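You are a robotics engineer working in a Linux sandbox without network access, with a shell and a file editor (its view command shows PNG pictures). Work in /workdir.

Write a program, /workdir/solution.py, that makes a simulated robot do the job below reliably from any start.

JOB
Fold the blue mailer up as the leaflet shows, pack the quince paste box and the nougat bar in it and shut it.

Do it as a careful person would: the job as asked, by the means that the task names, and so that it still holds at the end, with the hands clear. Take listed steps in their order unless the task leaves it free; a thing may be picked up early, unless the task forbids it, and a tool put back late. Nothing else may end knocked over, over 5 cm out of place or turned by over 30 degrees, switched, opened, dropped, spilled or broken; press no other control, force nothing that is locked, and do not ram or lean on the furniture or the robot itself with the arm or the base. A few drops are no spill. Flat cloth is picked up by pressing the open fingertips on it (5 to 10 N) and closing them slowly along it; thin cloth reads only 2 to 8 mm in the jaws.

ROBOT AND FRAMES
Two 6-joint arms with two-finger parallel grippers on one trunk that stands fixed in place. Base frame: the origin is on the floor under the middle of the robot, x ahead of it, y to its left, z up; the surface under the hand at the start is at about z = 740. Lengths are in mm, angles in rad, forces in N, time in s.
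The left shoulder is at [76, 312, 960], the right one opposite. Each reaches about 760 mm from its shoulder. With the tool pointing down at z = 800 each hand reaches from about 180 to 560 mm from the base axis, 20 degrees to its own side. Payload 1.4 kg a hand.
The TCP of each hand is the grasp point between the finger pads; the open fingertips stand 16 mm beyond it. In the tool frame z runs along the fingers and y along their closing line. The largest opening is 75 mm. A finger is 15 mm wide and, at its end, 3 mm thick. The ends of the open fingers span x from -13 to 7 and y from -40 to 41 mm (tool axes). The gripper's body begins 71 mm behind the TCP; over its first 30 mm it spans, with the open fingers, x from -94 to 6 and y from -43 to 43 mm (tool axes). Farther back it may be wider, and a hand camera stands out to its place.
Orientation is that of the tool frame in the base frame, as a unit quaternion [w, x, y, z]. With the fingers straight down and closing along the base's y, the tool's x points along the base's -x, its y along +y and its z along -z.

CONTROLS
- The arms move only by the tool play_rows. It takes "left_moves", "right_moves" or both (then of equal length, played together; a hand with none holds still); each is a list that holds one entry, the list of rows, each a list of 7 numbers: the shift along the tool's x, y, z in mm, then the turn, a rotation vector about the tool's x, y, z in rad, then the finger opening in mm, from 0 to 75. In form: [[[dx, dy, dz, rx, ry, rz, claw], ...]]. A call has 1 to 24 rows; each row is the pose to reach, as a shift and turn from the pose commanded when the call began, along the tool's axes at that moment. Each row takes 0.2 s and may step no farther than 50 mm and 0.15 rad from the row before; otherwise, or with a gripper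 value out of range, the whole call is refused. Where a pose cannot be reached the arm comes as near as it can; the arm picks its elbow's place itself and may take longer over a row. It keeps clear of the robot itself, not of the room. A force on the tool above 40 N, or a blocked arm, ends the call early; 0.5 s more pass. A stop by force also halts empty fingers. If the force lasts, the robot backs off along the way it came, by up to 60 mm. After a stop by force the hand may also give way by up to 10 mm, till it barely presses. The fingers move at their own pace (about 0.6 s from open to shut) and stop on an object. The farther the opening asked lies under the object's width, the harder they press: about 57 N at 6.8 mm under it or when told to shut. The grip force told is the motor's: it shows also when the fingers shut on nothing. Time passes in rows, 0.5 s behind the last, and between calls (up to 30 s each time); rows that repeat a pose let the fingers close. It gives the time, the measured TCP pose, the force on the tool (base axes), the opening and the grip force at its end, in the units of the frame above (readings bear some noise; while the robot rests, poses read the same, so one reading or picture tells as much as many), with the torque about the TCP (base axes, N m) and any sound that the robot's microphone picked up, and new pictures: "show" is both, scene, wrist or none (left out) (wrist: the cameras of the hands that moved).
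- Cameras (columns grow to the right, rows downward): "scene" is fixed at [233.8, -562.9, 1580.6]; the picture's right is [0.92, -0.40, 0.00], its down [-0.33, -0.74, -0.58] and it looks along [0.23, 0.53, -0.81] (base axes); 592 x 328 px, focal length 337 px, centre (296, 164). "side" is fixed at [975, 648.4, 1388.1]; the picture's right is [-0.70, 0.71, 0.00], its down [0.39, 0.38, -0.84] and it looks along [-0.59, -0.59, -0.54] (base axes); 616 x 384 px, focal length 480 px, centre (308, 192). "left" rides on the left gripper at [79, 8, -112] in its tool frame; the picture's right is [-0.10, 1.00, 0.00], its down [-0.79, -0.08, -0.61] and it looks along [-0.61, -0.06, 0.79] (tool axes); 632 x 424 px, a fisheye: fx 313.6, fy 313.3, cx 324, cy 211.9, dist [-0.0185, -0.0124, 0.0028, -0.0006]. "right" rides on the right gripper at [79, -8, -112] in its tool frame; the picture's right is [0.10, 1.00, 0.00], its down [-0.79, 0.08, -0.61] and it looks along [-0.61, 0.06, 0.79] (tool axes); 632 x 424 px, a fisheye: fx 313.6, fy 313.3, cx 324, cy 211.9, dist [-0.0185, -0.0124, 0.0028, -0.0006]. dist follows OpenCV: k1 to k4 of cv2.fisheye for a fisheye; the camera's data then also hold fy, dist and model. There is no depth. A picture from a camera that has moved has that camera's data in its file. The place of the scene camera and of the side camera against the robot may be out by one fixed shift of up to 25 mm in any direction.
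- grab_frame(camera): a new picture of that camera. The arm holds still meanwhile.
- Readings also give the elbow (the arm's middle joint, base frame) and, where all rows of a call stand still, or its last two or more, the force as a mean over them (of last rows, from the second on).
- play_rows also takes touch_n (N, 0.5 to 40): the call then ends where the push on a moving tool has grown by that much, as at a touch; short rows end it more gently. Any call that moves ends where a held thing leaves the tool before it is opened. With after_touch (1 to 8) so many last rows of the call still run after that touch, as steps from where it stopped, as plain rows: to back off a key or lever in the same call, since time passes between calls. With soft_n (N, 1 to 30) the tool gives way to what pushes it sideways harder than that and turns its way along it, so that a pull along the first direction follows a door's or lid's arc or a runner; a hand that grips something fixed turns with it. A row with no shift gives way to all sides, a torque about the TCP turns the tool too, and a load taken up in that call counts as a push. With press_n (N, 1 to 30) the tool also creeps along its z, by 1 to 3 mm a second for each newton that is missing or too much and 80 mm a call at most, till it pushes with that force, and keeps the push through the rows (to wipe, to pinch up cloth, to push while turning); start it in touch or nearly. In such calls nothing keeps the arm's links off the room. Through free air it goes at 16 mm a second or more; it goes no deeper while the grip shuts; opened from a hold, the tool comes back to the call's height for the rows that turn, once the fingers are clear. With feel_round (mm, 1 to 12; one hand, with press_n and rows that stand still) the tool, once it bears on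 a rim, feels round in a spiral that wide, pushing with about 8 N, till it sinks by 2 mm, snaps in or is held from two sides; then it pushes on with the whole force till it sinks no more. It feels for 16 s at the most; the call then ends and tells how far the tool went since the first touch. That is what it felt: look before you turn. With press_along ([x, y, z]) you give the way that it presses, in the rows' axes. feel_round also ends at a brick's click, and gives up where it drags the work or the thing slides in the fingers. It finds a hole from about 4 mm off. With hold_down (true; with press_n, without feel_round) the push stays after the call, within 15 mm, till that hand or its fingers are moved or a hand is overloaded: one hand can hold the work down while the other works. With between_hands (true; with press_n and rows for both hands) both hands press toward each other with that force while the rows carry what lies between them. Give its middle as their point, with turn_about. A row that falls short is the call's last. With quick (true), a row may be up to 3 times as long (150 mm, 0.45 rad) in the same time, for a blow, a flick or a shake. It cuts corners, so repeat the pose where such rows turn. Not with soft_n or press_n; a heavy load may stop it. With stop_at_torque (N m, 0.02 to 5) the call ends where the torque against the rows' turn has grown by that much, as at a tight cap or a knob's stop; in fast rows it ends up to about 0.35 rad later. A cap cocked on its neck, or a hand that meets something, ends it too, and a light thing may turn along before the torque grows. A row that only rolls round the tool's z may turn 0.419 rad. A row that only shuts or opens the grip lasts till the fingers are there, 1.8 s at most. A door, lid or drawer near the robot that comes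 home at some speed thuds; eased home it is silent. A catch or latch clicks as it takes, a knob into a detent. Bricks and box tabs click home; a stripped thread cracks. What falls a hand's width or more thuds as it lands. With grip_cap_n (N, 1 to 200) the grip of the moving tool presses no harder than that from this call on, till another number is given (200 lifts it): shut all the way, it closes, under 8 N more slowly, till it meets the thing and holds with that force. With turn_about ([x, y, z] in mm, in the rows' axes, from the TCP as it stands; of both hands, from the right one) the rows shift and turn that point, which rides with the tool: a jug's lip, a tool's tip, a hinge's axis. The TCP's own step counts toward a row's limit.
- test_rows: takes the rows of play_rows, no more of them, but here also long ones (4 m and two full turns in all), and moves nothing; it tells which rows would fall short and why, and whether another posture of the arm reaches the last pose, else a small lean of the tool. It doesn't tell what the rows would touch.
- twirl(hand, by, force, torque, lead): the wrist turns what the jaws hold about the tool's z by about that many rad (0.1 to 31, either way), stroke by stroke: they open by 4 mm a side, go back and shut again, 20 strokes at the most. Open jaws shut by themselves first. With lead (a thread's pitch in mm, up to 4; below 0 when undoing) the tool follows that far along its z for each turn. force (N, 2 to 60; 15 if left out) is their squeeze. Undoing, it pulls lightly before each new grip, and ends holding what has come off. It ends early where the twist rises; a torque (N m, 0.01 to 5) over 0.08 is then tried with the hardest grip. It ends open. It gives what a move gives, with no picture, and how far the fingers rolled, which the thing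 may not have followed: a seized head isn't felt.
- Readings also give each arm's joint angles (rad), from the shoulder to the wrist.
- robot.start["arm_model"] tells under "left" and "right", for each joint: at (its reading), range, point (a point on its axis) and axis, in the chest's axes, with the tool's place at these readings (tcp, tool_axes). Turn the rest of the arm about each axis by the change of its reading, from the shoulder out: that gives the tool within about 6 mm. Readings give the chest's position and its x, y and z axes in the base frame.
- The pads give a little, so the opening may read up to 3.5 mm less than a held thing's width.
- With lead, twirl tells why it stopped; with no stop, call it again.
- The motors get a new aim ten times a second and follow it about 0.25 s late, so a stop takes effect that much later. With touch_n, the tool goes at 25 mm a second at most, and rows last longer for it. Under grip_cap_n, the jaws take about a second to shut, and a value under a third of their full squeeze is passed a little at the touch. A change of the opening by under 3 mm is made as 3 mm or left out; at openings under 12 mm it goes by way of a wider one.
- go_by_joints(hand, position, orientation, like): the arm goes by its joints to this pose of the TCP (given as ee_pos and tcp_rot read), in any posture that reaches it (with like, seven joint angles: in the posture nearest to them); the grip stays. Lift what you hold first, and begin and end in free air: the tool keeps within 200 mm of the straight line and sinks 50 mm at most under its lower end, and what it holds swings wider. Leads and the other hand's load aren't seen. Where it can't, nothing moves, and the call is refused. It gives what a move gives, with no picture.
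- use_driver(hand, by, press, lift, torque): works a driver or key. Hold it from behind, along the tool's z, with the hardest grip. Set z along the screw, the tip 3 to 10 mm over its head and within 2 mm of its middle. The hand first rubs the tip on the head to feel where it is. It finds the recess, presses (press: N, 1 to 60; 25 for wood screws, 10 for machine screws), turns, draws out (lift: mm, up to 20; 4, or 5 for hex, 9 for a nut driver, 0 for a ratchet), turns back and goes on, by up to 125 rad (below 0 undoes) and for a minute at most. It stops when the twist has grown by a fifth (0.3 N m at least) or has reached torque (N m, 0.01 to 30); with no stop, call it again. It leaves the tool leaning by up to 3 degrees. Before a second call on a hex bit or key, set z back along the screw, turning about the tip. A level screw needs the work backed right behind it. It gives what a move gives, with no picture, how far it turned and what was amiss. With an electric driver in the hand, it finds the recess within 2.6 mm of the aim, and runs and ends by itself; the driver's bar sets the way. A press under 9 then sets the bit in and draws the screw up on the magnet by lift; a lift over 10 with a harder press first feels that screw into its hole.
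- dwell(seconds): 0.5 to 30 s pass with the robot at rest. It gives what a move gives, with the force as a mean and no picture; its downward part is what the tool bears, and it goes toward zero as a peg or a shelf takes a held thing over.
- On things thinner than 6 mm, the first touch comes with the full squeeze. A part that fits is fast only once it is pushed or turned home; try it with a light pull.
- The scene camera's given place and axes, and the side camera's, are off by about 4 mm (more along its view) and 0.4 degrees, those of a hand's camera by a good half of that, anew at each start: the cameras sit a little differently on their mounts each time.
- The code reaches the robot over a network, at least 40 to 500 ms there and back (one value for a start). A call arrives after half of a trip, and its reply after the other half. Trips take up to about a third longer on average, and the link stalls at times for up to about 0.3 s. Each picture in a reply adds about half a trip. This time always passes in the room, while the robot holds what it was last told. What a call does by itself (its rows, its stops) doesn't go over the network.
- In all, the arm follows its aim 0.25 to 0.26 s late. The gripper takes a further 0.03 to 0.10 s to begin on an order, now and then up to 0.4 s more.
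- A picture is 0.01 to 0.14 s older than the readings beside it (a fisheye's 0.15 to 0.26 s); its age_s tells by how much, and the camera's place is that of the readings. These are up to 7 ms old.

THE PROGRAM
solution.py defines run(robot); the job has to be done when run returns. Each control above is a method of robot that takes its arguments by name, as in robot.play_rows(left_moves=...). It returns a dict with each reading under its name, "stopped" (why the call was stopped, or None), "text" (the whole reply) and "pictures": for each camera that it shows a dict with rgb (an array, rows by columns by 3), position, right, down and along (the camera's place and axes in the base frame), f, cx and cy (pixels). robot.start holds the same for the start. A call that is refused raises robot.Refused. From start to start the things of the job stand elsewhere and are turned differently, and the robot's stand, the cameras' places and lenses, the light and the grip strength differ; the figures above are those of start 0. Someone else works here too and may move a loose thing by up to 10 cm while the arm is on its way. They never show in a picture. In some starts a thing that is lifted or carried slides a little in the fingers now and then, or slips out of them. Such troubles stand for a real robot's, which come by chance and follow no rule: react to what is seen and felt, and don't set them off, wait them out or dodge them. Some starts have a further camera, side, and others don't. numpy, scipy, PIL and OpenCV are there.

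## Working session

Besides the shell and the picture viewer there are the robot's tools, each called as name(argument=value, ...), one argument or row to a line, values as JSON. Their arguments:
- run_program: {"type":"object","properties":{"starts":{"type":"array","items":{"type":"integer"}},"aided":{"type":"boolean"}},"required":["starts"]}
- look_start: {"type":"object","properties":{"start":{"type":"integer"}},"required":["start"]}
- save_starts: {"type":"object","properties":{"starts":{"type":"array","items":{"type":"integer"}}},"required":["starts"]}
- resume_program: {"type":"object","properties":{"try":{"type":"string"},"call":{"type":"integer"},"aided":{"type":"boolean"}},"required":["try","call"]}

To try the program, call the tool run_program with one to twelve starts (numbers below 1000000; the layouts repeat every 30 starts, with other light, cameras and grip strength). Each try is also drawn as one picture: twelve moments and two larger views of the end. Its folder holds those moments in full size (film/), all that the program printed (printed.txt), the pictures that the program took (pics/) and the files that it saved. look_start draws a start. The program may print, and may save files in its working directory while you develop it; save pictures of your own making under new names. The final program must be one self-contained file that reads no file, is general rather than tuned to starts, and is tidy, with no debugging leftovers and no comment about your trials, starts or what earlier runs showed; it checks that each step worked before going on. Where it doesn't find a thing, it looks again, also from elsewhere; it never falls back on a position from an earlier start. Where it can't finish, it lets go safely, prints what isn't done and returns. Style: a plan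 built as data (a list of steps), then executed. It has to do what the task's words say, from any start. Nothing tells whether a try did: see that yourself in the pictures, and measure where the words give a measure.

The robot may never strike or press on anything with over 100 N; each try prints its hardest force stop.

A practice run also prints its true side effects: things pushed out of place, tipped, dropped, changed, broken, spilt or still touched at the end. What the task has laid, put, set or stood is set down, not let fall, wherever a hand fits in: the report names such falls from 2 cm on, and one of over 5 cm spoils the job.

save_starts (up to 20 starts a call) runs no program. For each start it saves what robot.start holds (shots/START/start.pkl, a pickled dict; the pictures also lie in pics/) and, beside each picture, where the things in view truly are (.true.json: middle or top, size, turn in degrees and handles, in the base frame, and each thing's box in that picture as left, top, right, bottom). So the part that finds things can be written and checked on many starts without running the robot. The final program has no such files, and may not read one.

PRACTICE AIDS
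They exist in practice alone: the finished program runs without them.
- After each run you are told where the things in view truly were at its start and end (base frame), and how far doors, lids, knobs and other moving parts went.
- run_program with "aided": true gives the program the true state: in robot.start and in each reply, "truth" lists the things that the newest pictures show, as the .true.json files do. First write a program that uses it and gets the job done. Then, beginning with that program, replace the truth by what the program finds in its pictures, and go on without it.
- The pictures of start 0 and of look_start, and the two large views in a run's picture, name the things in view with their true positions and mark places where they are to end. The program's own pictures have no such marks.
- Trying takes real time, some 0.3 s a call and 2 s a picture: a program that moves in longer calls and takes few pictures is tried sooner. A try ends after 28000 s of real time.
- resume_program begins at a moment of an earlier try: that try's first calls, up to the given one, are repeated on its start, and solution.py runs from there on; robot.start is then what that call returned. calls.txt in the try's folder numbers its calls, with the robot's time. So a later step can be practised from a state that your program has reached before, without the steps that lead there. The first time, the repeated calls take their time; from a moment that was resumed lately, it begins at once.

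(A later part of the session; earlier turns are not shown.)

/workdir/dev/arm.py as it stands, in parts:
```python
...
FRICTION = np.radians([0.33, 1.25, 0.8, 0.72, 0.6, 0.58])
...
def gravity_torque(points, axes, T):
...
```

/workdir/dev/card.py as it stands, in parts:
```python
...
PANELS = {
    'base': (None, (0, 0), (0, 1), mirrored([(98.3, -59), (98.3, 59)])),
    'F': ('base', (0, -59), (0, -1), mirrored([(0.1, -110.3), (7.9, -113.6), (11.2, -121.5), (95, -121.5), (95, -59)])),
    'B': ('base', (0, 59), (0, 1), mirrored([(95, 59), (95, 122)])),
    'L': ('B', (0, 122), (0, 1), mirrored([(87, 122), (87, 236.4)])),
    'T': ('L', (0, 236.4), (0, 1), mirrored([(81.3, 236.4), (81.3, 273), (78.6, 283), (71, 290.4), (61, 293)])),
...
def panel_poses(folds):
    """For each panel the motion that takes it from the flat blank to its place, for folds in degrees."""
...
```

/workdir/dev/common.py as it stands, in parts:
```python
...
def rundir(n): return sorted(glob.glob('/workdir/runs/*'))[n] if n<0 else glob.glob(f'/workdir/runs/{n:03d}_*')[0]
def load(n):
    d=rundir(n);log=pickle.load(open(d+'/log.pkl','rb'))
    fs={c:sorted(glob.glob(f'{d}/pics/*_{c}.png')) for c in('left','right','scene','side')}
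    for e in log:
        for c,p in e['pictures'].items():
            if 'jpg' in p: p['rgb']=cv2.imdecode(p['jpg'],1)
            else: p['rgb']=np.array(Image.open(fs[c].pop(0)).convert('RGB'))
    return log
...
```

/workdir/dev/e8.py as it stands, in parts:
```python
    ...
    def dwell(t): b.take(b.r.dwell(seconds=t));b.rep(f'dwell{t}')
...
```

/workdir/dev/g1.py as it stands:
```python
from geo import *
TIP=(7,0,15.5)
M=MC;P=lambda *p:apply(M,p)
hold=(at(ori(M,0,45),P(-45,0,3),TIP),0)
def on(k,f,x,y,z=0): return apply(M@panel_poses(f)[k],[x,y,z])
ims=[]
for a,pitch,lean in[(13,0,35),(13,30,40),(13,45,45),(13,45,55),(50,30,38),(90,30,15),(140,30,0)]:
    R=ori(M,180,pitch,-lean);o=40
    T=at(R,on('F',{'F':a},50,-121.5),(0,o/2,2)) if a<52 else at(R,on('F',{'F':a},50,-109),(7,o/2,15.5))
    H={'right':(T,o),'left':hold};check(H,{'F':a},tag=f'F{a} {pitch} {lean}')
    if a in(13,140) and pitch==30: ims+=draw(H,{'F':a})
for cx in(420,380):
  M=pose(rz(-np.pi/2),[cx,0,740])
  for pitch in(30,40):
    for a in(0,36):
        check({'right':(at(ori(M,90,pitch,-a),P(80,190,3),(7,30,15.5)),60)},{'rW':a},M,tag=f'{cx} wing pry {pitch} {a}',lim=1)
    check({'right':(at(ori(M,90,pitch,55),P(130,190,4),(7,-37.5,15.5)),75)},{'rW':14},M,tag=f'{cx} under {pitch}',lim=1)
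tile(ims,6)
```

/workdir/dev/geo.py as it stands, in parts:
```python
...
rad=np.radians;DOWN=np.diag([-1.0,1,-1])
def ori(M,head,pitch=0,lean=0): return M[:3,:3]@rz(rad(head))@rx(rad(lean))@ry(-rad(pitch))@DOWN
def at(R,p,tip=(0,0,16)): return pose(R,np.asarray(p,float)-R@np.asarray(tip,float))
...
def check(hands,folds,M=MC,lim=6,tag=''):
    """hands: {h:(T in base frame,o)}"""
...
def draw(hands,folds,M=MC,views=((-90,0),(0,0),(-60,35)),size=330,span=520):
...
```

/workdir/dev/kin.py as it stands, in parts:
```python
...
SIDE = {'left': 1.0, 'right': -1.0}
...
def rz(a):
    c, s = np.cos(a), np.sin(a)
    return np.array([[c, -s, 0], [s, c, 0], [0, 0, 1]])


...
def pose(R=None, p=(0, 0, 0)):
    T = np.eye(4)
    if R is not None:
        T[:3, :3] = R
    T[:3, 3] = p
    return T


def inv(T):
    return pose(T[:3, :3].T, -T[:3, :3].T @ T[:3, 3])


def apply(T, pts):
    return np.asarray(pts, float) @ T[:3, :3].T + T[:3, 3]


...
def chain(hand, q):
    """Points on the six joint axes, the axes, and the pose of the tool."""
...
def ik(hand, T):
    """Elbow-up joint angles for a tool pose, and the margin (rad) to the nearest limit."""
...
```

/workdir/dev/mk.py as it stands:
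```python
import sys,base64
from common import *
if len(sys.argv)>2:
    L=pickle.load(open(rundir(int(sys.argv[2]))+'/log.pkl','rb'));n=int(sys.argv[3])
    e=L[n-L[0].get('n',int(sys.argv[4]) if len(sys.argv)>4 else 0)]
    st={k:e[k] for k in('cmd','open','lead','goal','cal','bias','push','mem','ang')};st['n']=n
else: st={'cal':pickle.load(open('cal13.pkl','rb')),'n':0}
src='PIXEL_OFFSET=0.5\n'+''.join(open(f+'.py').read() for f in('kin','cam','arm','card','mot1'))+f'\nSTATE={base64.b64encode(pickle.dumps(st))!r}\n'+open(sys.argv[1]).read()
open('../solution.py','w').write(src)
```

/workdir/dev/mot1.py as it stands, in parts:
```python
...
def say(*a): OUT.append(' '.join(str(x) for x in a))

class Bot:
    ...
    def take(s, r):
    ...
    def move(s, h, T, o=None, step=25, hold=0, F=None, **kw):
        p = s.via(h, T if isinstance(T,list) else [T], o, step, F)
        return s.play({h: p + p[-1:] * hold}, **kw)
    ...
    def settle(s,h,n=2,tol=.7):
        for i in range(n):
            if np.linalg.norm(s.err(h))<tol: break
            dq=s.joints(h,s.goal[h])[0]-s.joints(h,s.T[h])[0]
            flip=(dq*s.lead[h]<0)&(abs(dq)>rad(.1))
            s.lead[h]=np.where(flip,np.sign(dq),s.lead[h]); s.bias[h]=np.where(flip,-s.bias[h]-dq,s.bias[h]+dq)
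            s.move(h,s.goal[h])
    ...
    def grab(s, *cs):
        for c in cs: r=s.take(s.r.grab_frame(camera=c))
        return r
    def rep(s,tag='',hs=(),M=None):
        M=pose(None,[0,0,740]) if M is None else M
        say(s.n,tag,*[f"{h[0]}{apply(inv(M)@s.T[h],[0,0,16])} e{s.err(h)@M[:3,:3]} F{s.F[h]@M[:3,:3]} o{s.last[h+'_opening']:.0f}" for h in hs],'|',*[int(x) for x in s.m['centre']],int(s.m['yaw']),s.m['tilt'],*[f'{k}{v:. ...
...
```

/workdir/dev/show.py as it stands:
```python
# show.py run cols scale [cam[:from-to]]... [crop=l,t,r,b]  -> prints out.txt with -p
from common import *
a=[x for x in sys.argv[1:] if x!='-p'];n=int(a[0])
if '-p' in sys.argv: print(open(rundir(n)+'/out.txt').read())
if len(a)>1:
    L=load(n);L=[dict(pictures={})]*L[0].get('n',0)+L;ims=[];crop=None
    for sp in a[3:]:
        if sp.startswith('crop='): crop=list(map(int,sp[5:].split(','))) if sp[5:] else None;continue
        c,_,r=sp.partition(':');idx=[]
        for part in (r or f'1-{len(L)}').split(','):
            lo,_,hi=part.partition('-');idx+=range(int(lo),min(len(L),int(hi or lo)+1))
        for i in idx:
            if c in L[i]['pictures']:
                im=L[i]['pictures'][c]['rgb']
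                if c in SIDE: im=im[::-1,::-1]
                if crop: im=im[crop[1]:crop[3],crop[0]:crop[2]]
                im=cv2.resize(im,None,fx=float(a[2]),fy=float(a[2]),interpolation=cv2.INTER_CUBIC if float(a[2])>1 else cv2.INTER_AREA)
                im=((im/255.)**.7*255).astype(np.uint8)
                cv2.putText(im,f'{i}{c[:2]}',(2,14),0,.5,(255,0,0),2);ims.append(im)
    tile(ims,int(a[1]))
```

```bash
cd /workdir
cd dev && sed -i "s/'card','mot1')/'card','mot1','sk')/" mk.py && cat > sk.py <<'E'
SG={'right':1,'left':-1};TIP=(7,0,15.5)
def hp(h,M,p,head,pitch=0,lean=0,tip=TIP):
    s=SG[h]
    return at(ori(M,90+s*(head-90),pitch,s*lean),apply(M,[s*p[0],p[1],p[2]]),(tip[0],s*tip[1],tip[2]))
def hv(h,M,*v): return M[:3,:3]@[SG[h]*v[0],v[1],v[2]]
def up(T,z): return pose(None,[0,0,z])@T
def getM(b): b.grab('scene');return b.M()
def tipM(b,h,M,C=TIP): return apply(inv(M)@b.T[h],(C[0],SG[h]*C[1],C[2]))
def pry(b,h,name,head,p,out,width,pitch=30,cap=14,N=20,top=36):
    M=getM(b)
    s=-np.sign(np.cross([np.cos(rad(head)),np.sin(rad(head)),0],out)[2])
    o=min(75,width+15);mid=np.array(p,float)+np.array(out)*(width/2-2)
    A=lambda z:hp(h,M,mid+[0,0,z],head,pitch,s*np.degrees(2.4/o))
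    b.move(h,[dict(T=A(60),o=o),A(20),dict(T=A(7),step=3)],hold=2,grip_cap_n=200);b.settle(h)
    b.move(h,[dict(T=A(1.5),step=2),dict(F=(0,0,-N),n=4)],hold=1)
    b.move(h,dict(F=(0,0,-N),o=0),F=(0,0,-N),hold=6,grip_cap_n=cap)
    w=b.last[h+'_opening'];C=(7,s*w/2,15.5);c=tipM(b,h,M,C)*[SG[h],1,1]
    b.move(h,[hp(h,M,c,head,pitch,-s*a,C) for a in np.linspace(0,top,int(top/3))],F=(0,0,-N),show='wrist');b.rep(f'pry {name} w{w} {c} {b.last[h+"_finger_force"]}',[h],M)
    b.move(h,[dict(T=b.goal[h],F=(0,0,0),o=75,n=4),up(b.goal[h],30),A(90)],grip_cap_n=200,show='both');b.rep('done')
    return b.ang[name]>5
def hold(b,h,M,p,head=180,pitch=38,lean=0,N=18,z=60):
    A=lambda z:hp(h,M,(p[0],p[1],z),head,pitch,lean)
    b.move(h,[dict(T=A(z),o=0),A(18),dict(T=A(3),step=3),dict(F=(0,0,-N),n=4)],hold=1)
    T=b.goal[h].copy();T[:2,3]+=(apply(b.T[h],TIP)-apply(T,TIP))[:2]
    b.move(h,T,F=(0,0,-N),hold=1);b.rep('hold',[h],M)
def release(b,h,z=40):
    T=b.goal[h].copy();T[:2,3]+=(apply(b.T[h],TIP)-apply(T,TIP))[:2]
    b.move(h,[dict(T=T,F=(0,0,0),n=3),dict(T=up(T,10),step=4),dict(T=up(T,z),step=25)])
def park(b,h,M,z=150): b.move(h,hp(h,M,(230,-60,z),130,30))
def foldF(b,M,dwell=10):
    h='right';C=(7,37.5,15.5);x=60
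    def W(a,r,lean,back=0,pitch=25): return hp(h,M,(x,-59-r*np.cos(rad(a))-back*np.sin(rad(a)),1.5+r*np.sin(rad(a))-back*np.cos(rad(a))),180,pitch,-lean,C)
    A=lambda y,z:hp(h,M,(x,y,z),180,15,-36,C)
    b.move(h,[dict(T=A(-135,50),o=75),A(-130,20),dict(T=A(-128,4),step=3)],hold=2);b.settle(h);say(tipM(b,h,M,C))
    b.move(h,dict(T=A(-112,4),step=3),hold=1,show='wrist');b.rep(f'in {tipM(b,h,M,C)}',[h],M)
    for a,lean,r,back,fr in[(20,36,52,9,1.5),(35,36,51,5,1.5),(50,34,50,2,1),(70,20,50,1.5,0),(90,8,50,1.5,0),(110,0,50,1.5,0),(125,0,50,1.5,0),(142,0,50,1.5,0)]:
        c,s=np.cos(rad(a)),np.sin(rad(a));ft=3
        b.move(h,W(a,r,lean,back,15+a/7),step=4,F=hv(h,M,0,fr*c+ft*s,-fr*s+ft*c),show='wrist');b.rep(f'a{a} {tipM(b,h,M,C)}',[h],M)
    b.take(b.r.dwell(seconds=dwell))
    b.move(h,[W(a,50,l,1.5,30) for a,l in[(125,0),(110,0),(90,10),(70,25)]],step=8,show='wrist');b.rep('back')
    b.move(h,up(b.goal[h],50),show='both');b.rep('off')
E
cat > e12.py <<'E'
def exp(b):
    for i in range(2):
        if pry(b,'right','F',180,(40,-59,0),(0,-1,0),62.5): break
    for i in range(2):
        if pry(b,'right','rI',90,(165,0,0),(1,0,0),63.6,top=45): break
    for i in range(2):
        if pry(b,'right','rW',90,(87,190,0),(1,0,0),52.8,pitch=42,cap=10,N=15): break
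    M=getM(b);park(b,'right',M)
    for i in range(2):
        if pry(b,'left','lI',90,(165,0,0),(1,0,0),63.6,top=45): break
    M=getM(b)
    hold(b,'left',M,(50,20))
    foldF(b,M)
E
python3 mk.py e12.py 17 12
```

```text
(no output)
```

resume_program(
  try="017_start13",
  call=12,
  aided=true,
)

```text
start 13: the program ran to its end; ended at 178 s after 56 calls; force stops 0; side effects: pk box is still touched; picture: runs/020_start13/film.png
truly, at the start (base frame, mm): blue mailer middle [440.0, -37.0, 741.0], turned -93.0 degrees; quince paste box middle [431.0, 290.0, 749.0], turned 40.0 degrees; blue mailer inside top [444.0, -37.0, 743.0], turned -93.0 degrees; nougat bar middle [467.0, -312.0, 748.0], turned 39.0 degrees; blue mailer left front ear middle [357.0, 89.0, 741.0], turned to -0.0 degrees (shut 90.0, open 0.0); blue mailer left wall top middle [449.0, 128.0, 741.0], turned to 0.0 degrees (shut 90.0, open 0.0); blue mailer left outer wall middle [447.0, 93.0, 741.0], turned to -0.0 degrees (shut 90.0, open 0.0); blue mailer left inner wall middle [451.0, 162.0, 741.0], turned to 0.0 degrees (shut 90.0, open 0.0); blue mailer front wall middle [350.0, -32.0, 741.0], turned to 0.0 degrees (shut 90.0, open 0.0); blue mailer left back ear middle [535.0, 79.0, 741.0], turned to 0.0 degrees (shut 90.0, open 0.0); blue mailer right front ear middle [344.0, -153.0, 741.0], turned to -0.0 degrees (shut 90.0, open 0.0); blue mailer back wall middle [530.0, -42.0, 741.0], turned to -0.0 degrees (shut 90.0, open 0.0); blue mailer right outer wall middle [433.0, -167.0, 741.0], turned to -0.0 degrees (shut 90.0, open 0.0); blue mailer left lid wing middle [626.0, 63.0, 741.0], turned to 0.0 degrees (shut 90.0, open 0.0); blue mailer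 right inner wall middle [429.0, -236.0, 741.0], turned to 0.0 degrees (shut 90.0, open 0.0); blue mailer right wall top middle [431.0, -201.0, 741.0], turned to 0.0 degrees (shut 90.0, open 0.0)
truly, at the end (base frame, mm): blue mailer middle [476.0, -8.0, 741.0], turned -68.0 degrees; quince paste box middle [431.0, 290.0, 749.0], turned 40.0 degrees; blue mailer inside top [480.0, -6.0, 743.0], turned -68.0 degrees; nougat bar middle [467.0, -312.0, 748.0], turned 39.0 degrees; blue mailer left outer wall middle [428.0, 113.0, 742.0], turned to 0.0 degrees (shut 90.0, open 0.0); blue mailer left back ear middle [514.0, 138.0, 742.0], turned to 0.0 degrees (shut 90.0, open 0.0); blue mailer left wall top middle [415.0, 146.0, 742.0], turned to 0.7 degrees (shut 90.0, open 0.0); blue mailer back wall middle [560.0, 26.0, 741.0], turned to 0.0 degrees (shut 90.0, open 0.0); blue mailer left front ear middle [353.0, 74.0, 759.0], turned to 0.0 degrees (shut 90.0, open 0.0); blue mailer front wall middle [398.0, -39.0, 760.0], turned to 35.5 degrees (shut 90.0, open 0.0); blue mailer left inner wall middle [403.0, 176.0, 752.0], turned to 19.5 degrees (shut 90.0, open 0.0); blue mailer right front ear middle [443.0, -151.0, 759.0], turned to 0.0 degrees (shut 90.0, open 0.0); blue mailer left lid wing middle [602.0, 162.0, 742.0], turned to 0.0 degrees (shut 90.0, open 0.0); blue mailer lid middle [643.0, 59.0, 741.0], turned to -0.0 degrees (shut 90.0, open 0.0); blue mailer right outer wall middle [524.0, -128.0, 741.0], turned to -0.0 degrees (shut 90.0, open 0.0); blue mailer right back ear middle [604.0, -87.0, 742.0], turned to 0.1 degrees (shut 90.0, open 0.0)
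truly, parts that move: blue mailer left front ear turns from 90 (shut) to 0 (open) degrees: -0 at the start, -0 to -0 on the way, 0 at the end; blue mailer left wall top turns from 90 (shut) to 0 (open) degrees: 0 at the start, 0 to 1.9 on the way, 0.7 at the end; blue mailer left outer wall turns from 90 (shut) to 0 (open) degrees: -0 at the start, -0.1 to 0.2 on the way, 0 at the end; blue mailer left inner wall turns from 90 (shut) to 0 (open) degrees: 0 at the start, -0.1 to 48 on the way, 19.5 at the end; blue mailer front wall turns from 90 (shut) to 0 (open) degrees: 0 at the start, 0 to 64 on the way, 35.5 at the end; blue mailer left back ear turns from 90 (shut) to 0 (open) degrees: 0 at the start, 0 to 0.1 on the way, 0 at the end; blue mailer right front ear turns from 90 (shut) to 0 (open) degrees: -0 at the start, -0 to -0 on the way, 0 at the end; blue mailer back wall turns from 90 (shut) to 0 (open) degrees: -0 at the start, -0 to 0.8 on the way, 0 at the end
```

```bash
cd /workdir/dev && python3 show.py -1 5 0.6 right -p
```

```text
19 pry F w70.6 [ 42.5 -52.5   1.6] 5.5 r[ 33.  -77.9  23.6] e[-3.2  1.3 -1.2] F[ 0.2 -5.3 21.4] o62 | 435 -14 741 -87 0 F40
20 done | 437 -14 742 -87 0 F14
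28 pry rI w71.3 [160.4  -4.   -0.2] 9.9 r[183.1   5.4  26.1] e[-0.4  3.1 -1.1] F[ 2.5 -2.5 23. ] o61 | 438 -15 742 -87 0 F14 rI47 rT2.5
29 done | 438 -15 742 -87 0 F14 rI19 rT0.9
36 pry rW w50.4 [ 90.8 186.7  -1.1] 7.0 r[108.4 193.1  20.1] e[-0.2  0.9  2.9] F[ 1.3 -3.2 17.8] o50 | 438 -16 742 -87 0 F14 rI19 rT0.9 rW37
37 done | 437 -15 742 -87 0 F14 rI19 rT0.9 rW10
47 pry lI w69.5 [161.7  -5.7  -1.1] 10.4 l[-182.2    4.4   24.2] e[ 1.9  3.7 -1.4] F[-3.2 -0.4 22.7] o61 | 437 -14 742 -87 0 lT1.9 lI48 F14 rI19 rT0.9 rW10
48 done | 437 -14 742 -87 0 lT0.8 lI20 F14 rI19 rT0.9 rW10
52 hold l[-48.8  14.1   3.4] e[-0.3 -0.6 -3.5] F[ 2.   0.7 15.7] o0 | 437 -14 741 -87 0 lT0.8 lI20 F14 rI19 rT0.9 rW10
[  61.5 -133.9    2.3]
57 in [  61.6 -133.4    1.5] r[  53.7 -102.8   22.9] e[  0.6 -20.4  -4.3] F[  3.5 -16.9  24.1] o75 | 437 -14 741 -87 0 lT0.8 lI20 F14 rI19 rT0.9 rW10
58 a20 [  59.  -102.9   14.4] r[ 52.7 -74.3  38.8] e[-0.5  7.3  4.6] F[-0.8 -2.2 -1.9] o75 | 438 -14 741 -87 0 lT0.8 lI20 F26 rI19 rT0.9 rW10
59 a35 [ 59.8 -94.   29. ] r[ 53.6 -65.6  53.7] e[0.4 8.8 3.5] F[ 0.1 -2.7 -5.5] o75 | 440 -14 742 -86 0 lT0.8 lI20 F40 rI19 rT0.9 rW10
60 a50 [ 63.3 -85.9  37. ] r[ 57.1 -56.6  60.6] e[ 3.7  6.2 -0.7] F[ 0.6 -2.4 -5.8] o75 | 443 -15 742 -84 1 lT0.8 lI20 F46 B0.8 rI19 rT0.9 rW10
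61 a70 [ 67.8 -67.6  43.5] r[ 61.7 -33.7  59.7] e[ 8.2  9.5 -3.5] F[ 1.5 -3.  -1.9] o75 | 450 -15 742 -80 0 lT0.8 lI20 F59 B0.4 rI19 rT0.9 rW10
62 a90 [ 63.8 -50.7  46.5] r[ 57.7 -14.2  55.7] e[ 4.1  9.6 -3.8] F[ 1.9 -5.8 -0.3] o75 | 462 -12 741 -75 0 lT0.7 lI20 F63 rI19 rT0.7 rW10
63 a110 [ 64.4 -37.9  42.9] r[58.3 -0.5 46.6] e[ 4.6  5.3 -5.5] F[ 0.8 -4.6  0.3] o75 | 472 -9 741 -70 0 lT0.7 lI20 F64 rI18 rT0.7 rW10
64 a125 [ 65.5 -33.8  36.2] r[59.6  3.8 39. ] e[ 5.8 -2.2 -7.7] F[ 2.1 -5.8  2.1] o75 | 475 -8 741 -69 0 lT0.7 lI20 F64 rI18 rT0.6 rW10
65 a142 [ 64.7 -32.6  32.7] r[59.2  5.2 34.2] e[  5.2 -11.8  -2.9] F[ 3.6 -7.9  6.8] o75 | 476 -8 741 -68 0 lT0.7 lI20 F64 rI18 rT0.6 rW10
67 back | 476 -8 741 -68 0 lT0.7 lI20 F36 rI18 rT0.6 rW10
68 off | 476 -8 741 -68 0 lT0.7 lI20 F36 rI18 rT0.6 rW10
```

```bash
cd /workdir/dev && cat > g2.py <<'E'
from geo import *
TIP=(7,0,15.5)
for cx in (420,435):
  M=pose(rz(-np.pi/2),[cx,0,740]);P=lambda *p:apply(M,p)
  hold=(at(ori(M,0,38),P(-65,0,3.5),TIP),0)
  for a,phi in[(55,25),(55,35),(90,40),(125,40),(141,35),(141,42),(146,42),(146,48)]:
    f={'F':a,'lI':19,'rI':19}
    W=M@panel_poses(f)['F']
    T=at(ori(W,180,phi,-90),apply(W,[65,-97,1.5]),(1,0,15.5))
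    check({'right':(T,3),'left':hold},f,M,tag=f'{cx} F{a} {phi}',lim=12)
E
python3 g2.py | sed -E 's/ f[+-](tip)?\/(table|base|F|rW):[-X0-9]+//g'
```

```text
420 F55 25 R q[49, 20, 149, -31, 97, -52] m26 f+/rfe:12 f-/rfe:12 L q[-24, 40, 107, 15, 124, 60] m54 cam/table:36 || 90
420 F55 35 R q[43, 21, 155, -44, 84, -56] m20 f+/rfe:6 f-/rfe:6 L q[-24, 40, 107, 15, 124, 60] m54 cam/table:36 || 104
420 F90 40 R q[27, 26, 124, 10, 55, -57] m51 f+/rfe:2 f-/rfe:2 L q[-24, 40, 107, 15, 124, 60] m54 cam/table:36 || 68
420 F125 40 R q[20, 58, 73, 66, 41, -65] m22 f+/rfe:2 f-/rfe:2 L q[-24, 40, 107, 15, 124, 60] m54 f-/lfe:4 cam/table:36 || 57
420 F141 35 R q[20, 93, 14, 111, 41, -71] m-24 f+/rfe:6 f-/rfe:6 body/table:35 cam/table:29 cam/rI:10 L q[-24, 40, 107, 15, 124, 60] m54 f+/lfe:11 f-/lfe:1 cam/table:36 || 51
420 F141 42 R q[18, 83, 36, 98, 36, -71] m-10 f+/rfe:1 f-/rfe:1 body/table:30 cam/table:17 cam/rI:X11 L q[-24, 40, 107, 15, 124, 60] m54 f+/lfe:11 f-/lfe:1 cam/table:36 || 64
420 F146 42 R q[17, 96, 14, 114, 35, -73] m-26 f+/rfe:1 f-/rfe:1 body/table:21 cam/table:12 cam/rI:X18 L q[-24, 40, 107, 15, 124, 60] m54 f+/lfe:9 f-/lfe:3 cam/table:36 || 70
420 F146 48 R q[16, 88, 30, 103, 30, -72] m-15 f+/rfe:X2 f-/rfe:X2 body/table:17 cam/table:3 cam/rI:X27 L q[-24, 40, 107, 15, 124, 60] m54 f+/lfe:9 f-/lfe:3 cam/table:36 || 81
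435 F55 25 R q[47, 21, 147, -30, 95, -53] m28 f+/rfe:12 f-/rfe:12 L q[-24, 42, 103, 18, 124, 61] m54 cam/table:36 || 90
435 F55 35 R q[41, 22, 153, -42, 83, -57] m22 f+/rfe:6 f-/rfe:6 L q[-24, 42, 103, 18, 124, 61] m54 cam/table:36 || 104
435 F90 40 R q[26, 28, 120, 12, 55, -58] m53 f+/rfe:2 f-/rfe:2 L q[-24, 42, 103, 18, 124, 61] m54 cam/table:36 || 68
435 F125 40 R q[19, 62, 66, 70, 41, -66] m18 f+/rfe:2 f-/rfe:2 L q[-24, 42, 103, 18, 124, 61] m54 f-/lfe:4 cam/table:36 || 57
435 F141 35 R q[19, 93, 14, 112, 41, -72] m-24 f+/rfe:6 f-/rfe:6 body/table:35 cam/table:29 cam/rI:10 L q[-24, 42, 103, 18, 124, 61] m54 f+/lfe:11 f-/lfe:1 cam/table:36 || 51
435 F141 42 R q[17, 93, 14, 110, 36, -71] m-22 f+/rfe:1 f-/rfe:1 body/table:30 cam/table:17 cam/rI:X11 L q[-24, 42, 103, 18, 124, 61] m54 f+/lfe:11 f-/lfe:1 cam/table:36 || 64
435 F146 42 R q[17, 95, 14, 114, 35, -74] m-26 f+/rfe:1 f-/rfe:1 body/table:21 cam/table:12 cam/rI:X18 L q[-24, 42, 103, 18, 124, 61] m54 f+/lfe:9 f-/lfe:3 cam/table:36 || 70
435 F146 48 R q[15, 96, 14, 112, 30, -73] m-24 f+/rfe:X2 f-/rfe:X2 body/table:17 cam/table:3 cam/rI:X27 L q[-24, 42, 103, 18, 124, 61] m54 f+/lfe:9 f-/lfe:3 cam/table:36 || 81
```

```bash
cd /workdir/dev && cat > fr.py <<'E'
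from common import *
D=[[] for j in range(6)]
for n in map(int,sys.argv[1:]):
    L=pickle.load(open(rundir(n)+'/log.pkl','rb'))
    for a,e in zip(L,L[1:]):
        if 'left_ee_pos' not in e or 'push' not in e: continue
        for h in SIDE:
            if abs(e['push'][h]).max()>0 or apply(e['T'][h],[[7,40,15],[7,-40,15]])[:,2].min()<747: continue
            qc=ik(h,e['cmd'][h])[0];q=e['q'][h];tg=gravity_torque(*chain(h,q));mv=q-a['q'][h]
            for j in range(6):
                if abs(e['lead'][h][j])==1 and abs(mv[j])>.01: D[j].append((SIDE[h],e['lead'][h][j],tg[j],np.degrees(qc[j]-q[j]),n,e.get('n',0)))
for j in range(6):
  for s in(1,-1):
    d=np.array(D[j]);d=d[d[:,0]==s]
    if len(d)<5: continue
    A=np.c_[d[:,1],d[:,1]*abs(d[:,2]),d[:,2],d[:,1]*0+1]
    w=np.ones(len(d))
    for i in range(5):
        x=np.linalg.lstsq(np.vstack([A*w[:,None],np.diag([0,.05,.05,.3])]),np.r_[d[:,3]*w,0,0,0,0],rcond=None)[0];r=d[:,3]-A@x;w=1/np.sqrt(1+(r/.15)**2)
    print(j,s,len(d),x,'tg',d[:,2].min().round(1),d[:,2].max().round(1),'res',np.percentile(abs(r),[50,80,95]),'old',np.percentile(abs(d[:,3]-d[:,1]*np.degrees(FRICTION[j])),[50,80,95]))
E
python3 fr.py 8 9 10 11 16 17 18 19 20
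```

```text
0 1 5 [ 0.3   0.    0.   -0.08] tg 0.0 0.0 res [0.08 0.11 0.18] old [0.13 0.14 0.15]
0 -1 29 [0.32 0.   0.   0.03] tg 0.0 0.0 res [0.13 0.15 0.17] old [0.12 0.16 0.19]
1 1 5 [ 1.31 -0.02 -0.01 -0.05] tg 7.5 10.6 res [0.01 0.09 0.11] old [0.11 0.21 0.24]
1 -1 36 [ 0.1   0.11  0.05 -0.55] tg 5.6 13.1 res [0.14 0.33 0.57] old [0.16 0.41 0.59]
2 1 5 [-2.82  0.76 -0.   -0.  ] tg 3.9 4.9 res [0.07 0.1  0.14] old [0.19 0.29 0.58]
2 -1 36 [ 0.34  0.09  0.02 -0.2 ] tg 3.3 5.8 res [0.15 0.34 0.69] old [0.21 0.41 0.69]
3 1 6 [ 1.39  0.04  0.28 -0.02] tg 0.1 0.6 res [0.06 0.26 0.97] old [0.6  0.68 0.73]
3 -1 30 [1.06 0.93 0.64 0.05] tg -0.2 0.9 res [0.55 0.86 1.14] old [0.7  1.29 1.59]
4 -1 24 [ 1.04  0.44  1.25 -0.2 ] tg -0.2 0.3 res [0.12 0.19 0.35] old [0.33 0.64 0.78]
5 1 5 [0.51 0.03 0.04 0.14] tg -0.0 0.0 res [0.37 0.56 0.67] old [0.3  0.63 0.74]
5 -1 28 [ 0.93  0.95  0.77 -0.19] tg -0.0 0.1 res [0.15 0.38 0.5 ] old [0.2  0.44 1.02]
```

```bash
cd /workdir/dev && python3 - <<'E'
s=open('sk.py').read()
s=s[:s.index('def foldF')]+'''def lowest(T,o): return apply(T,[[x,s*(o/2+t),15.5] for x in(-4,7) for s in(1,-1) for t in(0,3)])[:,2].min()-740
def rest(T,o,z): return up(T,z-lowest(T,o))
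def foldF(b,M,dwell=10):
    h='right';o=26;C=(1,o/2,15.5);x=65
    def W(a,lean,o,back=0,pitch=25,r=40): return hp(h,M,(x,-59-r*np.cos(rad(a))-back*np.sin(rad(a)),1.5+r*np.sin(rad(a))-back*np.cos(rad(a))),180,pitch,-lean,(1,o/2,15.5))
    def FF(a,ft,fr=0): c,s=np.cos(rad(a)),np.sin(rad(a));return hv(h,M,0,fr*c+ft*s,-fr*s+ft*c)
    A=lambda y,z:rest(hp(h,M,(x,y,0),180,10,-38,C),o,z)
    b.move(h,[dict(T=A(-140,50),o=o),A(-135,20),dict(T=A(-128,8),step=3)],hold=2,grip_cap_n=200);say(tipM(b,h,M,C),lowest(b.T[h],o))
    b.move(h,dict(T=A(-114,3.5),step=3),hold=1,show='wrist');b.rep(f'in {tipM(b,h,M,C)}',[h],M)
    for a,lean,r,back,fr in[(20,38,53,9,1),(35,38,50,6,1),(55,36,42,2,0)]:
        b.move(h,W(a,lean,o,back,a/2.2,r),step=4,F=FF(a,3.5,fr));b.rep(f'a{a} {tipM(b,h,M,C)}',[h],M)
    b.move(h,[dict(T=W(55,35,3,1.5),o=3,n=3),dict(o=0,F=(0,0,0),n=4)],F=FF(55,3),grip_cap_n=30,show='wrist');b.rep('pinch',[h],M)
    last=55
    for a in(75,100,126):
        b.move(h,[W(u,90-u,3,1.5,min(38,u/2.2)) for u in np.linspace(last,a,6)[1:]],show='wrist');last=a;b.rep(f'a{a}',[h],M)
    b.move(h,dict(T=W(130,-30,20,1.5,38,46),o=20,n=4),F=FF(130,4),grip_cap_n=200);b.rep('open',[h],M)
    b.move(h,W(143,-30,20,1.5,38,50),step=3,F=FF(140,5),show='both');b.rep('end',[h],M)
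    b.take(b.r.dwell(seconds=dwell))
    b.move(h,[W(a,l,20,1.5,30,50) for a,l in[(125,-20),(110,-10),(90,5),(70,15)]],step=8,show='wrist');b.rep('back')
    b.move(h,up(b.goal[h],50),show='both');b.rep('off')
def foldB(b,M,dwell=10):
    h='right';o=30;C=(1,-o/2,15.5)
    A=lambda x,z:rest(hp(h,M,(x,196,0),90,28,54,C),o,z)
    b.move(h,[dict(T=hp(h,M,(220,0,130),110,30,20),o=o),A(190,70),A(160,20),dict(T=A(147,8),step=3)],hold=2,grip_cap_n=200);say(tipM(b,h,M,C),lowest(b.T[h],o))
    b.move(h,dict(T=A(130,2.5),step=3),hold=1,show='wrist');b.rep(f'in {tipM(b,h,M,C)}',[h],M)
    def W(a,x=108,o=9):
        phi=np.interp(a,[0,10,30,60,90],[-28,-28,-15,20,45]);w=np.interp(a,[0,30,60,115],[35,25,15,0])
        W=M@panel_poses({'B':a,'L':min(a,4),'rW':w})['rW']
        return at(ori(W,90,-phi,90),apply(W,[x,198,0]),(1,-o/2,15.5))
    def FF(a,ft,fr=0): c,s=np.cos(rad(a)),np.sin(rad(a));return hv(h,M,0,-fr*c-ft*s,-fr*s+ft*c)
    b.move(h,[W(0,122,o),W(2,112,o),dict(T=W(4),o=9,n=3)],step=3,hold=1,show='wrist',F=hv(h,M,-1,0,1));b.rep('slot',[h],M)
    last=4
    for a in(20,45,75,106):
        b.move(h,[dict(T=W(u),F=FF(u,1.5)) for u in np.linspace(last,a,6)[1:]],show='wrist');last=a;b.rep(f'a{a}',[h],M)
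    b.move(h,[dict(T=W(106,108,3),o=0,n=4),dict(F=(0,0,-6),n=3)],F=FF(106,1.5),grip_cap_n=15,show='both');b.rep('pinch',[h],M)
    release(b,'left',15);b.move('left',pose(None,hv('left',M,170,0,40))@b.goal['left'],show='scene');b.rep('left out',[h],M)
    for a in(120,132,141):
        b.move(h,[dict(T=W(u,108,3),F=(0,0,1.8/np.cos(rad(u)))) for u in np.linspace(last,a,4)[1:]],show='both');last=a;b.rep(f'a{a}',[h],M)
    b.take(b.r.dwell(seconds=dwell))
    b.move(h,[dict(T=W(u,108,3),F=(0,0,-2.5)) for u in np.linspace(last,82,12)[1:]],show='both');b.rep('back',[h],M)
    b.move(h,[dict(o=40,n=3),b.goal[h]@pose(None,[0,0,-80])],show='both');b.rep('off')
'''
open('sk.py','w').write(s)
E
cat > e12.py <<'E'
def exp(b):
    M=getM(b)
    hold(b,'left',M,(60,0),N=27,lean=-8)
    foldF(b,M)
    foldB(b,getM(b))
E
python3 mk.py e12.py 20 48
```

```text
(no output)
```

resume_program(
  try="020_start13",
  call=48,
  aided=true,
)

```text
start 13: the program ran to its end; ended at 238 s after 36 calls; force stops 0; side effects: none; picture: runs/021_start13/film.png
truly, at the start (base frame, mm): blue mailer middle [440.0, -37.0, 741.0], turned -93.0 degrees; quince paste box middle [431.0, 290.0, 749.0], turned 40.0 degrees; blue mailer inside top [444.0, -37.0, 743.0], turned -93.0 degrees; nougat bar middle [467.0, -312.0, 748.0], turned 39.0 degrees; blue mailer left front ear middle [357.0, 89.0, 741.0], turned to -0.0 degrees (shut 90.0, open 0.0); blue mailer left wall top middle [449.0, 128.0, 741.0], turned to 0.0 degrees (shut 90.0, open 0.0); blue mailer left outer wall middle [447.0, 93.0, 741.0], turned to -0.0 degrees (shut 90.0, open 0.0); blue mailer left inner wall middle [451.0, 162.0, 741.0], turned to 0.0 degrees (shut 90.0, open 0.0); blue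 mailer front wall middle [350.0, -32.0, 741.0], turned to 0.0 degrees (shut 90.0, open 0.0); blue mailer left back ear middle [535.0, 79.0, 741.0], turned to 0.0 degrees (shut 90.0, open 0.0); blue mailer right front ear middle [344.0, -153.0, 741.0], turned to -0.0 degrees (shut 90.0, open 0.0); blue mailer back wall middle [530.0, -42.0, 741.0], turned to -0.0 degrees (shut 90.0, open 0.0); blue mailer right outer wall middle [433.0, -167.0, 741.0], turned to -0.0 degrees (shut 90.0, open 0.0); blue mailer left lid wing middle [626.0, 63.0, 741.0], turned to 0.0 degrees (shut 90.0, open 0.0); blue mailer right inner wall middle [429.0, -236.0, 741.0], turned to 0.0 degrees (shut 90.0, open 0.0); blue mailer right wall top middle [431.0, -201.0, 741.0], turned to 0.0 degrees (shut 90.0, open 0.0)
truly, at the end (base frame, mm): blue mailer middle [445.0, -5.0, 742.0], turned -78.0 degrees; quince paste box middle [431.0, 290.0, 749.0], turned 40.0 degrees; blue mailer inside top [449.0, -4.0, 743.0], turned -78.0 degrees; nougat bar middle [467.0, -312.0, 748.0], turned 39.0 degrees; blue mailer left inner wall middle [405.0, 188.0, 754.0], turned to 19.6 degrees (shut 90.0, open 0.0); blue mailer left wall top middle [411.0, 157.0, 743.0], turned to 0.8 degrees (shut 90.0, open 0.0); blue mailer left outer wall middle [418.0, 123.0, 742.0], turned to 0.0 degrees (shut 90.0, open 0.0); blue mailer left front ear middle [345.0, 97.0, 768.0], turned to -15.0 degrees (shut 90.0, open 0.0); blue mailer left back ear middle [508.0, 132.0, 742.0], turned to 0.0 degrees (shut 90.0, open 0.0); blue mailer right inner wall middle [485.0, -198.0, 752.0], turned to 18.5 degrees (shut 90.0, open 0.0); blue mailer right back ear middle [557.0, -105.0, 742.0], turned to 0.2 degrees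 (shut 90.0, open 0.0); blue mailer right wall top middle [478.0, -166.0, 742.0], turned to 0.8 degrees (shut 90.0, open 0.0); blue mailer right outer wall middle [471.0, -132.0, 742.0], turned to 0.2 degrees (shut 90.0, open 0.0); blue mailer right front ear middle [400.0, -138.0, 769.0], turned to -0.5 degrees (shut 90.0, open 0.0); blue mailer right lid wing middle [644.0, -76.0, 746.0], turned to 10.1 degrees (shut 90.0, open 0.0); blue mailer back wall middle [534.0, 14.0, 742.0], turned to -0.0 degrees (shut 90.0, open 0.0)
truly, parts that move: blue mailer left front ear turns from 90 (shut) to 0 (open) degrees: -0 at the start, -43.1 to -0 on the way, -15 at the end; blue mailer left wall top turns from 90 (shut) to 0 (open) degrees: 0 at the start, 0 to 1.9 on the way, 0.8 at the end; blue mailer left outer wall turns from 90 (shut) to 0 (open) degrees: -0 at the start, -0.1 to -0 on the way, 0 at the end; blue mailer left inner wall turns from 90 (shut) to 0 (open) degrees: 0 at the start, -0.1 to 48 on the way, 19.6 at the end; blue mailer front wall turns from 90 (shut) to 0 (open) degrees: 0 at the start, 0 to 114.1 on the way, 67.1 at the end; blue mailer left back ear turns from 90 (shut) to 0 (open) degrees: 0 at the start, 0 to 0.1 on the way, 0 at the end; blue mailer right front ear turns from 90 (shut) to 0 (open) degrees: -0 at the start, -0.5 to -0 on the way, -0.5 at the end; blue mailer back wall turns from 90 (shut) to 0 (open) degrees: -0 at the start, -0 to -0 on the way, -0 at the end
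```

```bash
cd /workdir/dev && python3 show.py -1 5 0.6 right scene -p
```

```text
52 hold l[-62.9  -9.9   1. ] e[ 0.1  2.2 -5.9] F[ 4.4  2.1 18.6] o0 | 437 -14 741 -87 0 lT0.8 lI20 F14 rI19 rT0.9 rW10
[  65.5 -129.3   10.1] 7.484800704366194
54 in [  65.6 -115.3    4.7] r[  64.5 -104.8   12.3] e[ 0.6 -1.2 -1.6] F[ 0.4 -1.3  1.4] o26 | 437 -14 741 -87 0 lT0.8 lI20 F14 rI19 rT0.9 rW10
55 a20 [  61.5 -107.3   17.6] r[ 60.6 -97.   25.6] e[-3.4  4.4  6.7] F[-0.1 -3.6 -1.5] o26 | 437 -14 741 -87 0 lT0.8 lI20 F25 rI19 rT0.9 rW10
56 a35 [  60.9 -100.6   29.5] r[ 59.9 -90.3  37.6] e[-4.   2.7  4.5] F[-2.1 -1.7 -2.9] o26 | 437 -14 741 -87 0 lT0.8 lI20 F38 rI19 rT0.9 rW10
57 a55 [ 64.4 -86.9  35. ] r[ 63.3 -76.3  42.5] e[-0.6 -2.2  0.2] F[-1.7 -1.9 -4.6] o26 | 442 -13 741 -84 0 lT0.8 lI20 F45 rI19 rT0.9 rW10
58 pinch r[ 63.8 -77.7  38.1] e[-0.1  4.2  3.9] F[ 0.6 -1.7  2.8] o3 | 443 -12 741 -84 0 lT0.8 lI20 F52 rI19 rT0.8 rW10
59 a75 r[ 61.  -64.4  46. ] e[-2.9  5.   5.8] F[ 0.7 -2.8  3.6] o3 | 443 -12 741 -84 0 lT0.8 lI20 F71 rI19 rT0.8 rW10
60 a100 r[ 58.7 -44.1  48.7] e[-5.2  7.9  7.6] F[-0.4 -1.2  3.2] o3 | 443 -12 741 -84 0 lT0.8 lI20 F96 rI19 rT0.8 rW10
LIMIT right [ 17.7  72.1  46.3  89.9  44.4 -68.6]
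61 a126 r[ 57.4 -30.5  46.7] e[-6.5  4.9 12.7] F[-0.7 -4.6  5.2] o5 | 443 -12 741 -83 0 lfe-43 lT0.8 lI20 F113 rI19 rT0.8 rW10
62 open r[ 60.5 -29.4  37. ] e[-3.4 -7.6  4.1] F[-0.9 -2.3  1.8] o20 | 444 -12 741 -83 0 lfe-27 lT0.8 lI20 F108 rI19 rT0.8 rW10
63 end r[ 60.6 -12.5  34.3] e[-3.3 -1.3  6.3] F[-0.  -7.   5.6] o20 | 449 -8 741 -79 0 lfe-30 lT0.8 lI20 F114 rI19 rT0.8 rW10
65 back | 449 -8 741 -79 0 lfe-18 lT0.8 lI20 F73 rI19 rT0.8 rW10
66 off | 448 -8 741 -79 0 lfe-18 lT0.8 lI20 F74 rI19 rT0.8 rW10
LIMIT right [ 3.8 93.5 13.8 40.  39.7 28.7]
[144.7 172.3  25.7] 21.43700381333292
LIMIT right [ 5.4 94.2 13.8 37.7 40.7 30.8]
70 in [129.5 173.9  18.4] r[120.8 174.7  30.6] e[ -0.5 -22.4  11.9] F[-0.1 -2.   0.8] o30 | 448 -8 741 -79 0 lfe-18 lT0.8 lI20 F74 rI19 rT0.8 rW7
71 slot r[ 94.6 196.1  50.8] e[-8.3 -0.2 20.1] F[-0.8  2.4 -1. ] o9 | 448 -8 741 -79 0 lfe-18 lT0.8 lI20 F74 rI19 rT0.8 rW10
72 a20 r[101.8 179.9  70.5] e[-2.1 -3.6  4.6] F[ 0.6  1.8 -0.9] o9 | 448 -8 741 -79 0 lfe-18 lT0.8 lI20 F74 rI19 rT0.8 rW10
LIMIT right [  4.7  86.5  13.8  58.1  16.4 -20.2]
73 a45 r[102.6 123.7 119.1] e[ -2.6 -23.    8.5] F[ 0.9  3.  -1.6] o9 | 448 -8 741 -79 0 lfe-18 lT0.8 lI20 F73 rI19 rT0.8 rW10
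LIMIT right [  8.3  76.2  13.8  92.5  33.9 -71.4]
74 a75 r[101.9  60.6 139.6] e[ -4.2 -22.7   0.8] F[-0.7  0.6 -0.5] o9 | 448 -8 741 -79 0 lfe-18 lT0.8 lI20 F73 rI18 rT0.8 rW10
75 a106 r[105.1  -5.2 126.7] e[ -1.7 -17.1  -5.8] F[ 0.6  2.1 -0.3] o9 | 448 -8 741 -79 0 lfe-18 lT0.8 lI20 F73 rI18 rT0.8 rW10
76 pinch r[109.5  -5.8 110.8] e[  2.6 -20.5 -22.7] F[-0.3 -1.4  0.3] o0 | 448 -8 741 -79 0 lfe-18 lT0.8 lI20 F73 rI18 rT0.8 rW10
78 left out r[110.1  -5.7 110.5] e[  3.2 -20.4 -23. ] F[-0.1 -0.1  0.7] o0 | 445 -5 742 -78 0 lfe-15 lT0.8 lI20 F69 rI18 rT0.8 rW10
79 a120 r[112.2 -36.7  97.8] e[  5.3 -21.5 -21.5] F[-0.2  1.7 -0.6] o0 | 445 -5 742 -78 0 lfe-15 lT0.8 lI20 F69 rI18 rT0.8 rW10
80 a132 r[113.2 -59.8  74.5] e[  6.2 -21.7 -26.8] F[ 0.5 -0.   0.6] o0 | 445 -5 742 -78 0 lfe-15 lT0.8 lI20 F69 rI18 rT0.8 rW10
81 a141 r[108.4 -69.2  64.4] e[  1.5 -16.7 -20.5] F[0.8 0.1 0.4] o0 | 445 -5 742 -78 0 lfe-15 lT0.8 lI20 F67 rfe-0.5 rI18 rT0.8 rW10
83 back r[113.5  68.8 130.1] e[  6.7  -1.2 -10.3] F[-0.9 -3.2 -0.2] o0 | 445 -5 742 -78 0 lfe-15 lT0.8 lI20 F67 rfe-0.5 rI18 rT0.8 rW10
LIMIT right [  2.6  69.3  13.8 104.2  39.1 -85.3]
RuntimeError: 84 right row 6 (row 6: joint 4 at its end (1 is at the shoulder); short by 12.0 mm and 0.017 rad) [345, 425, 418, 315, 302, 262]
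```

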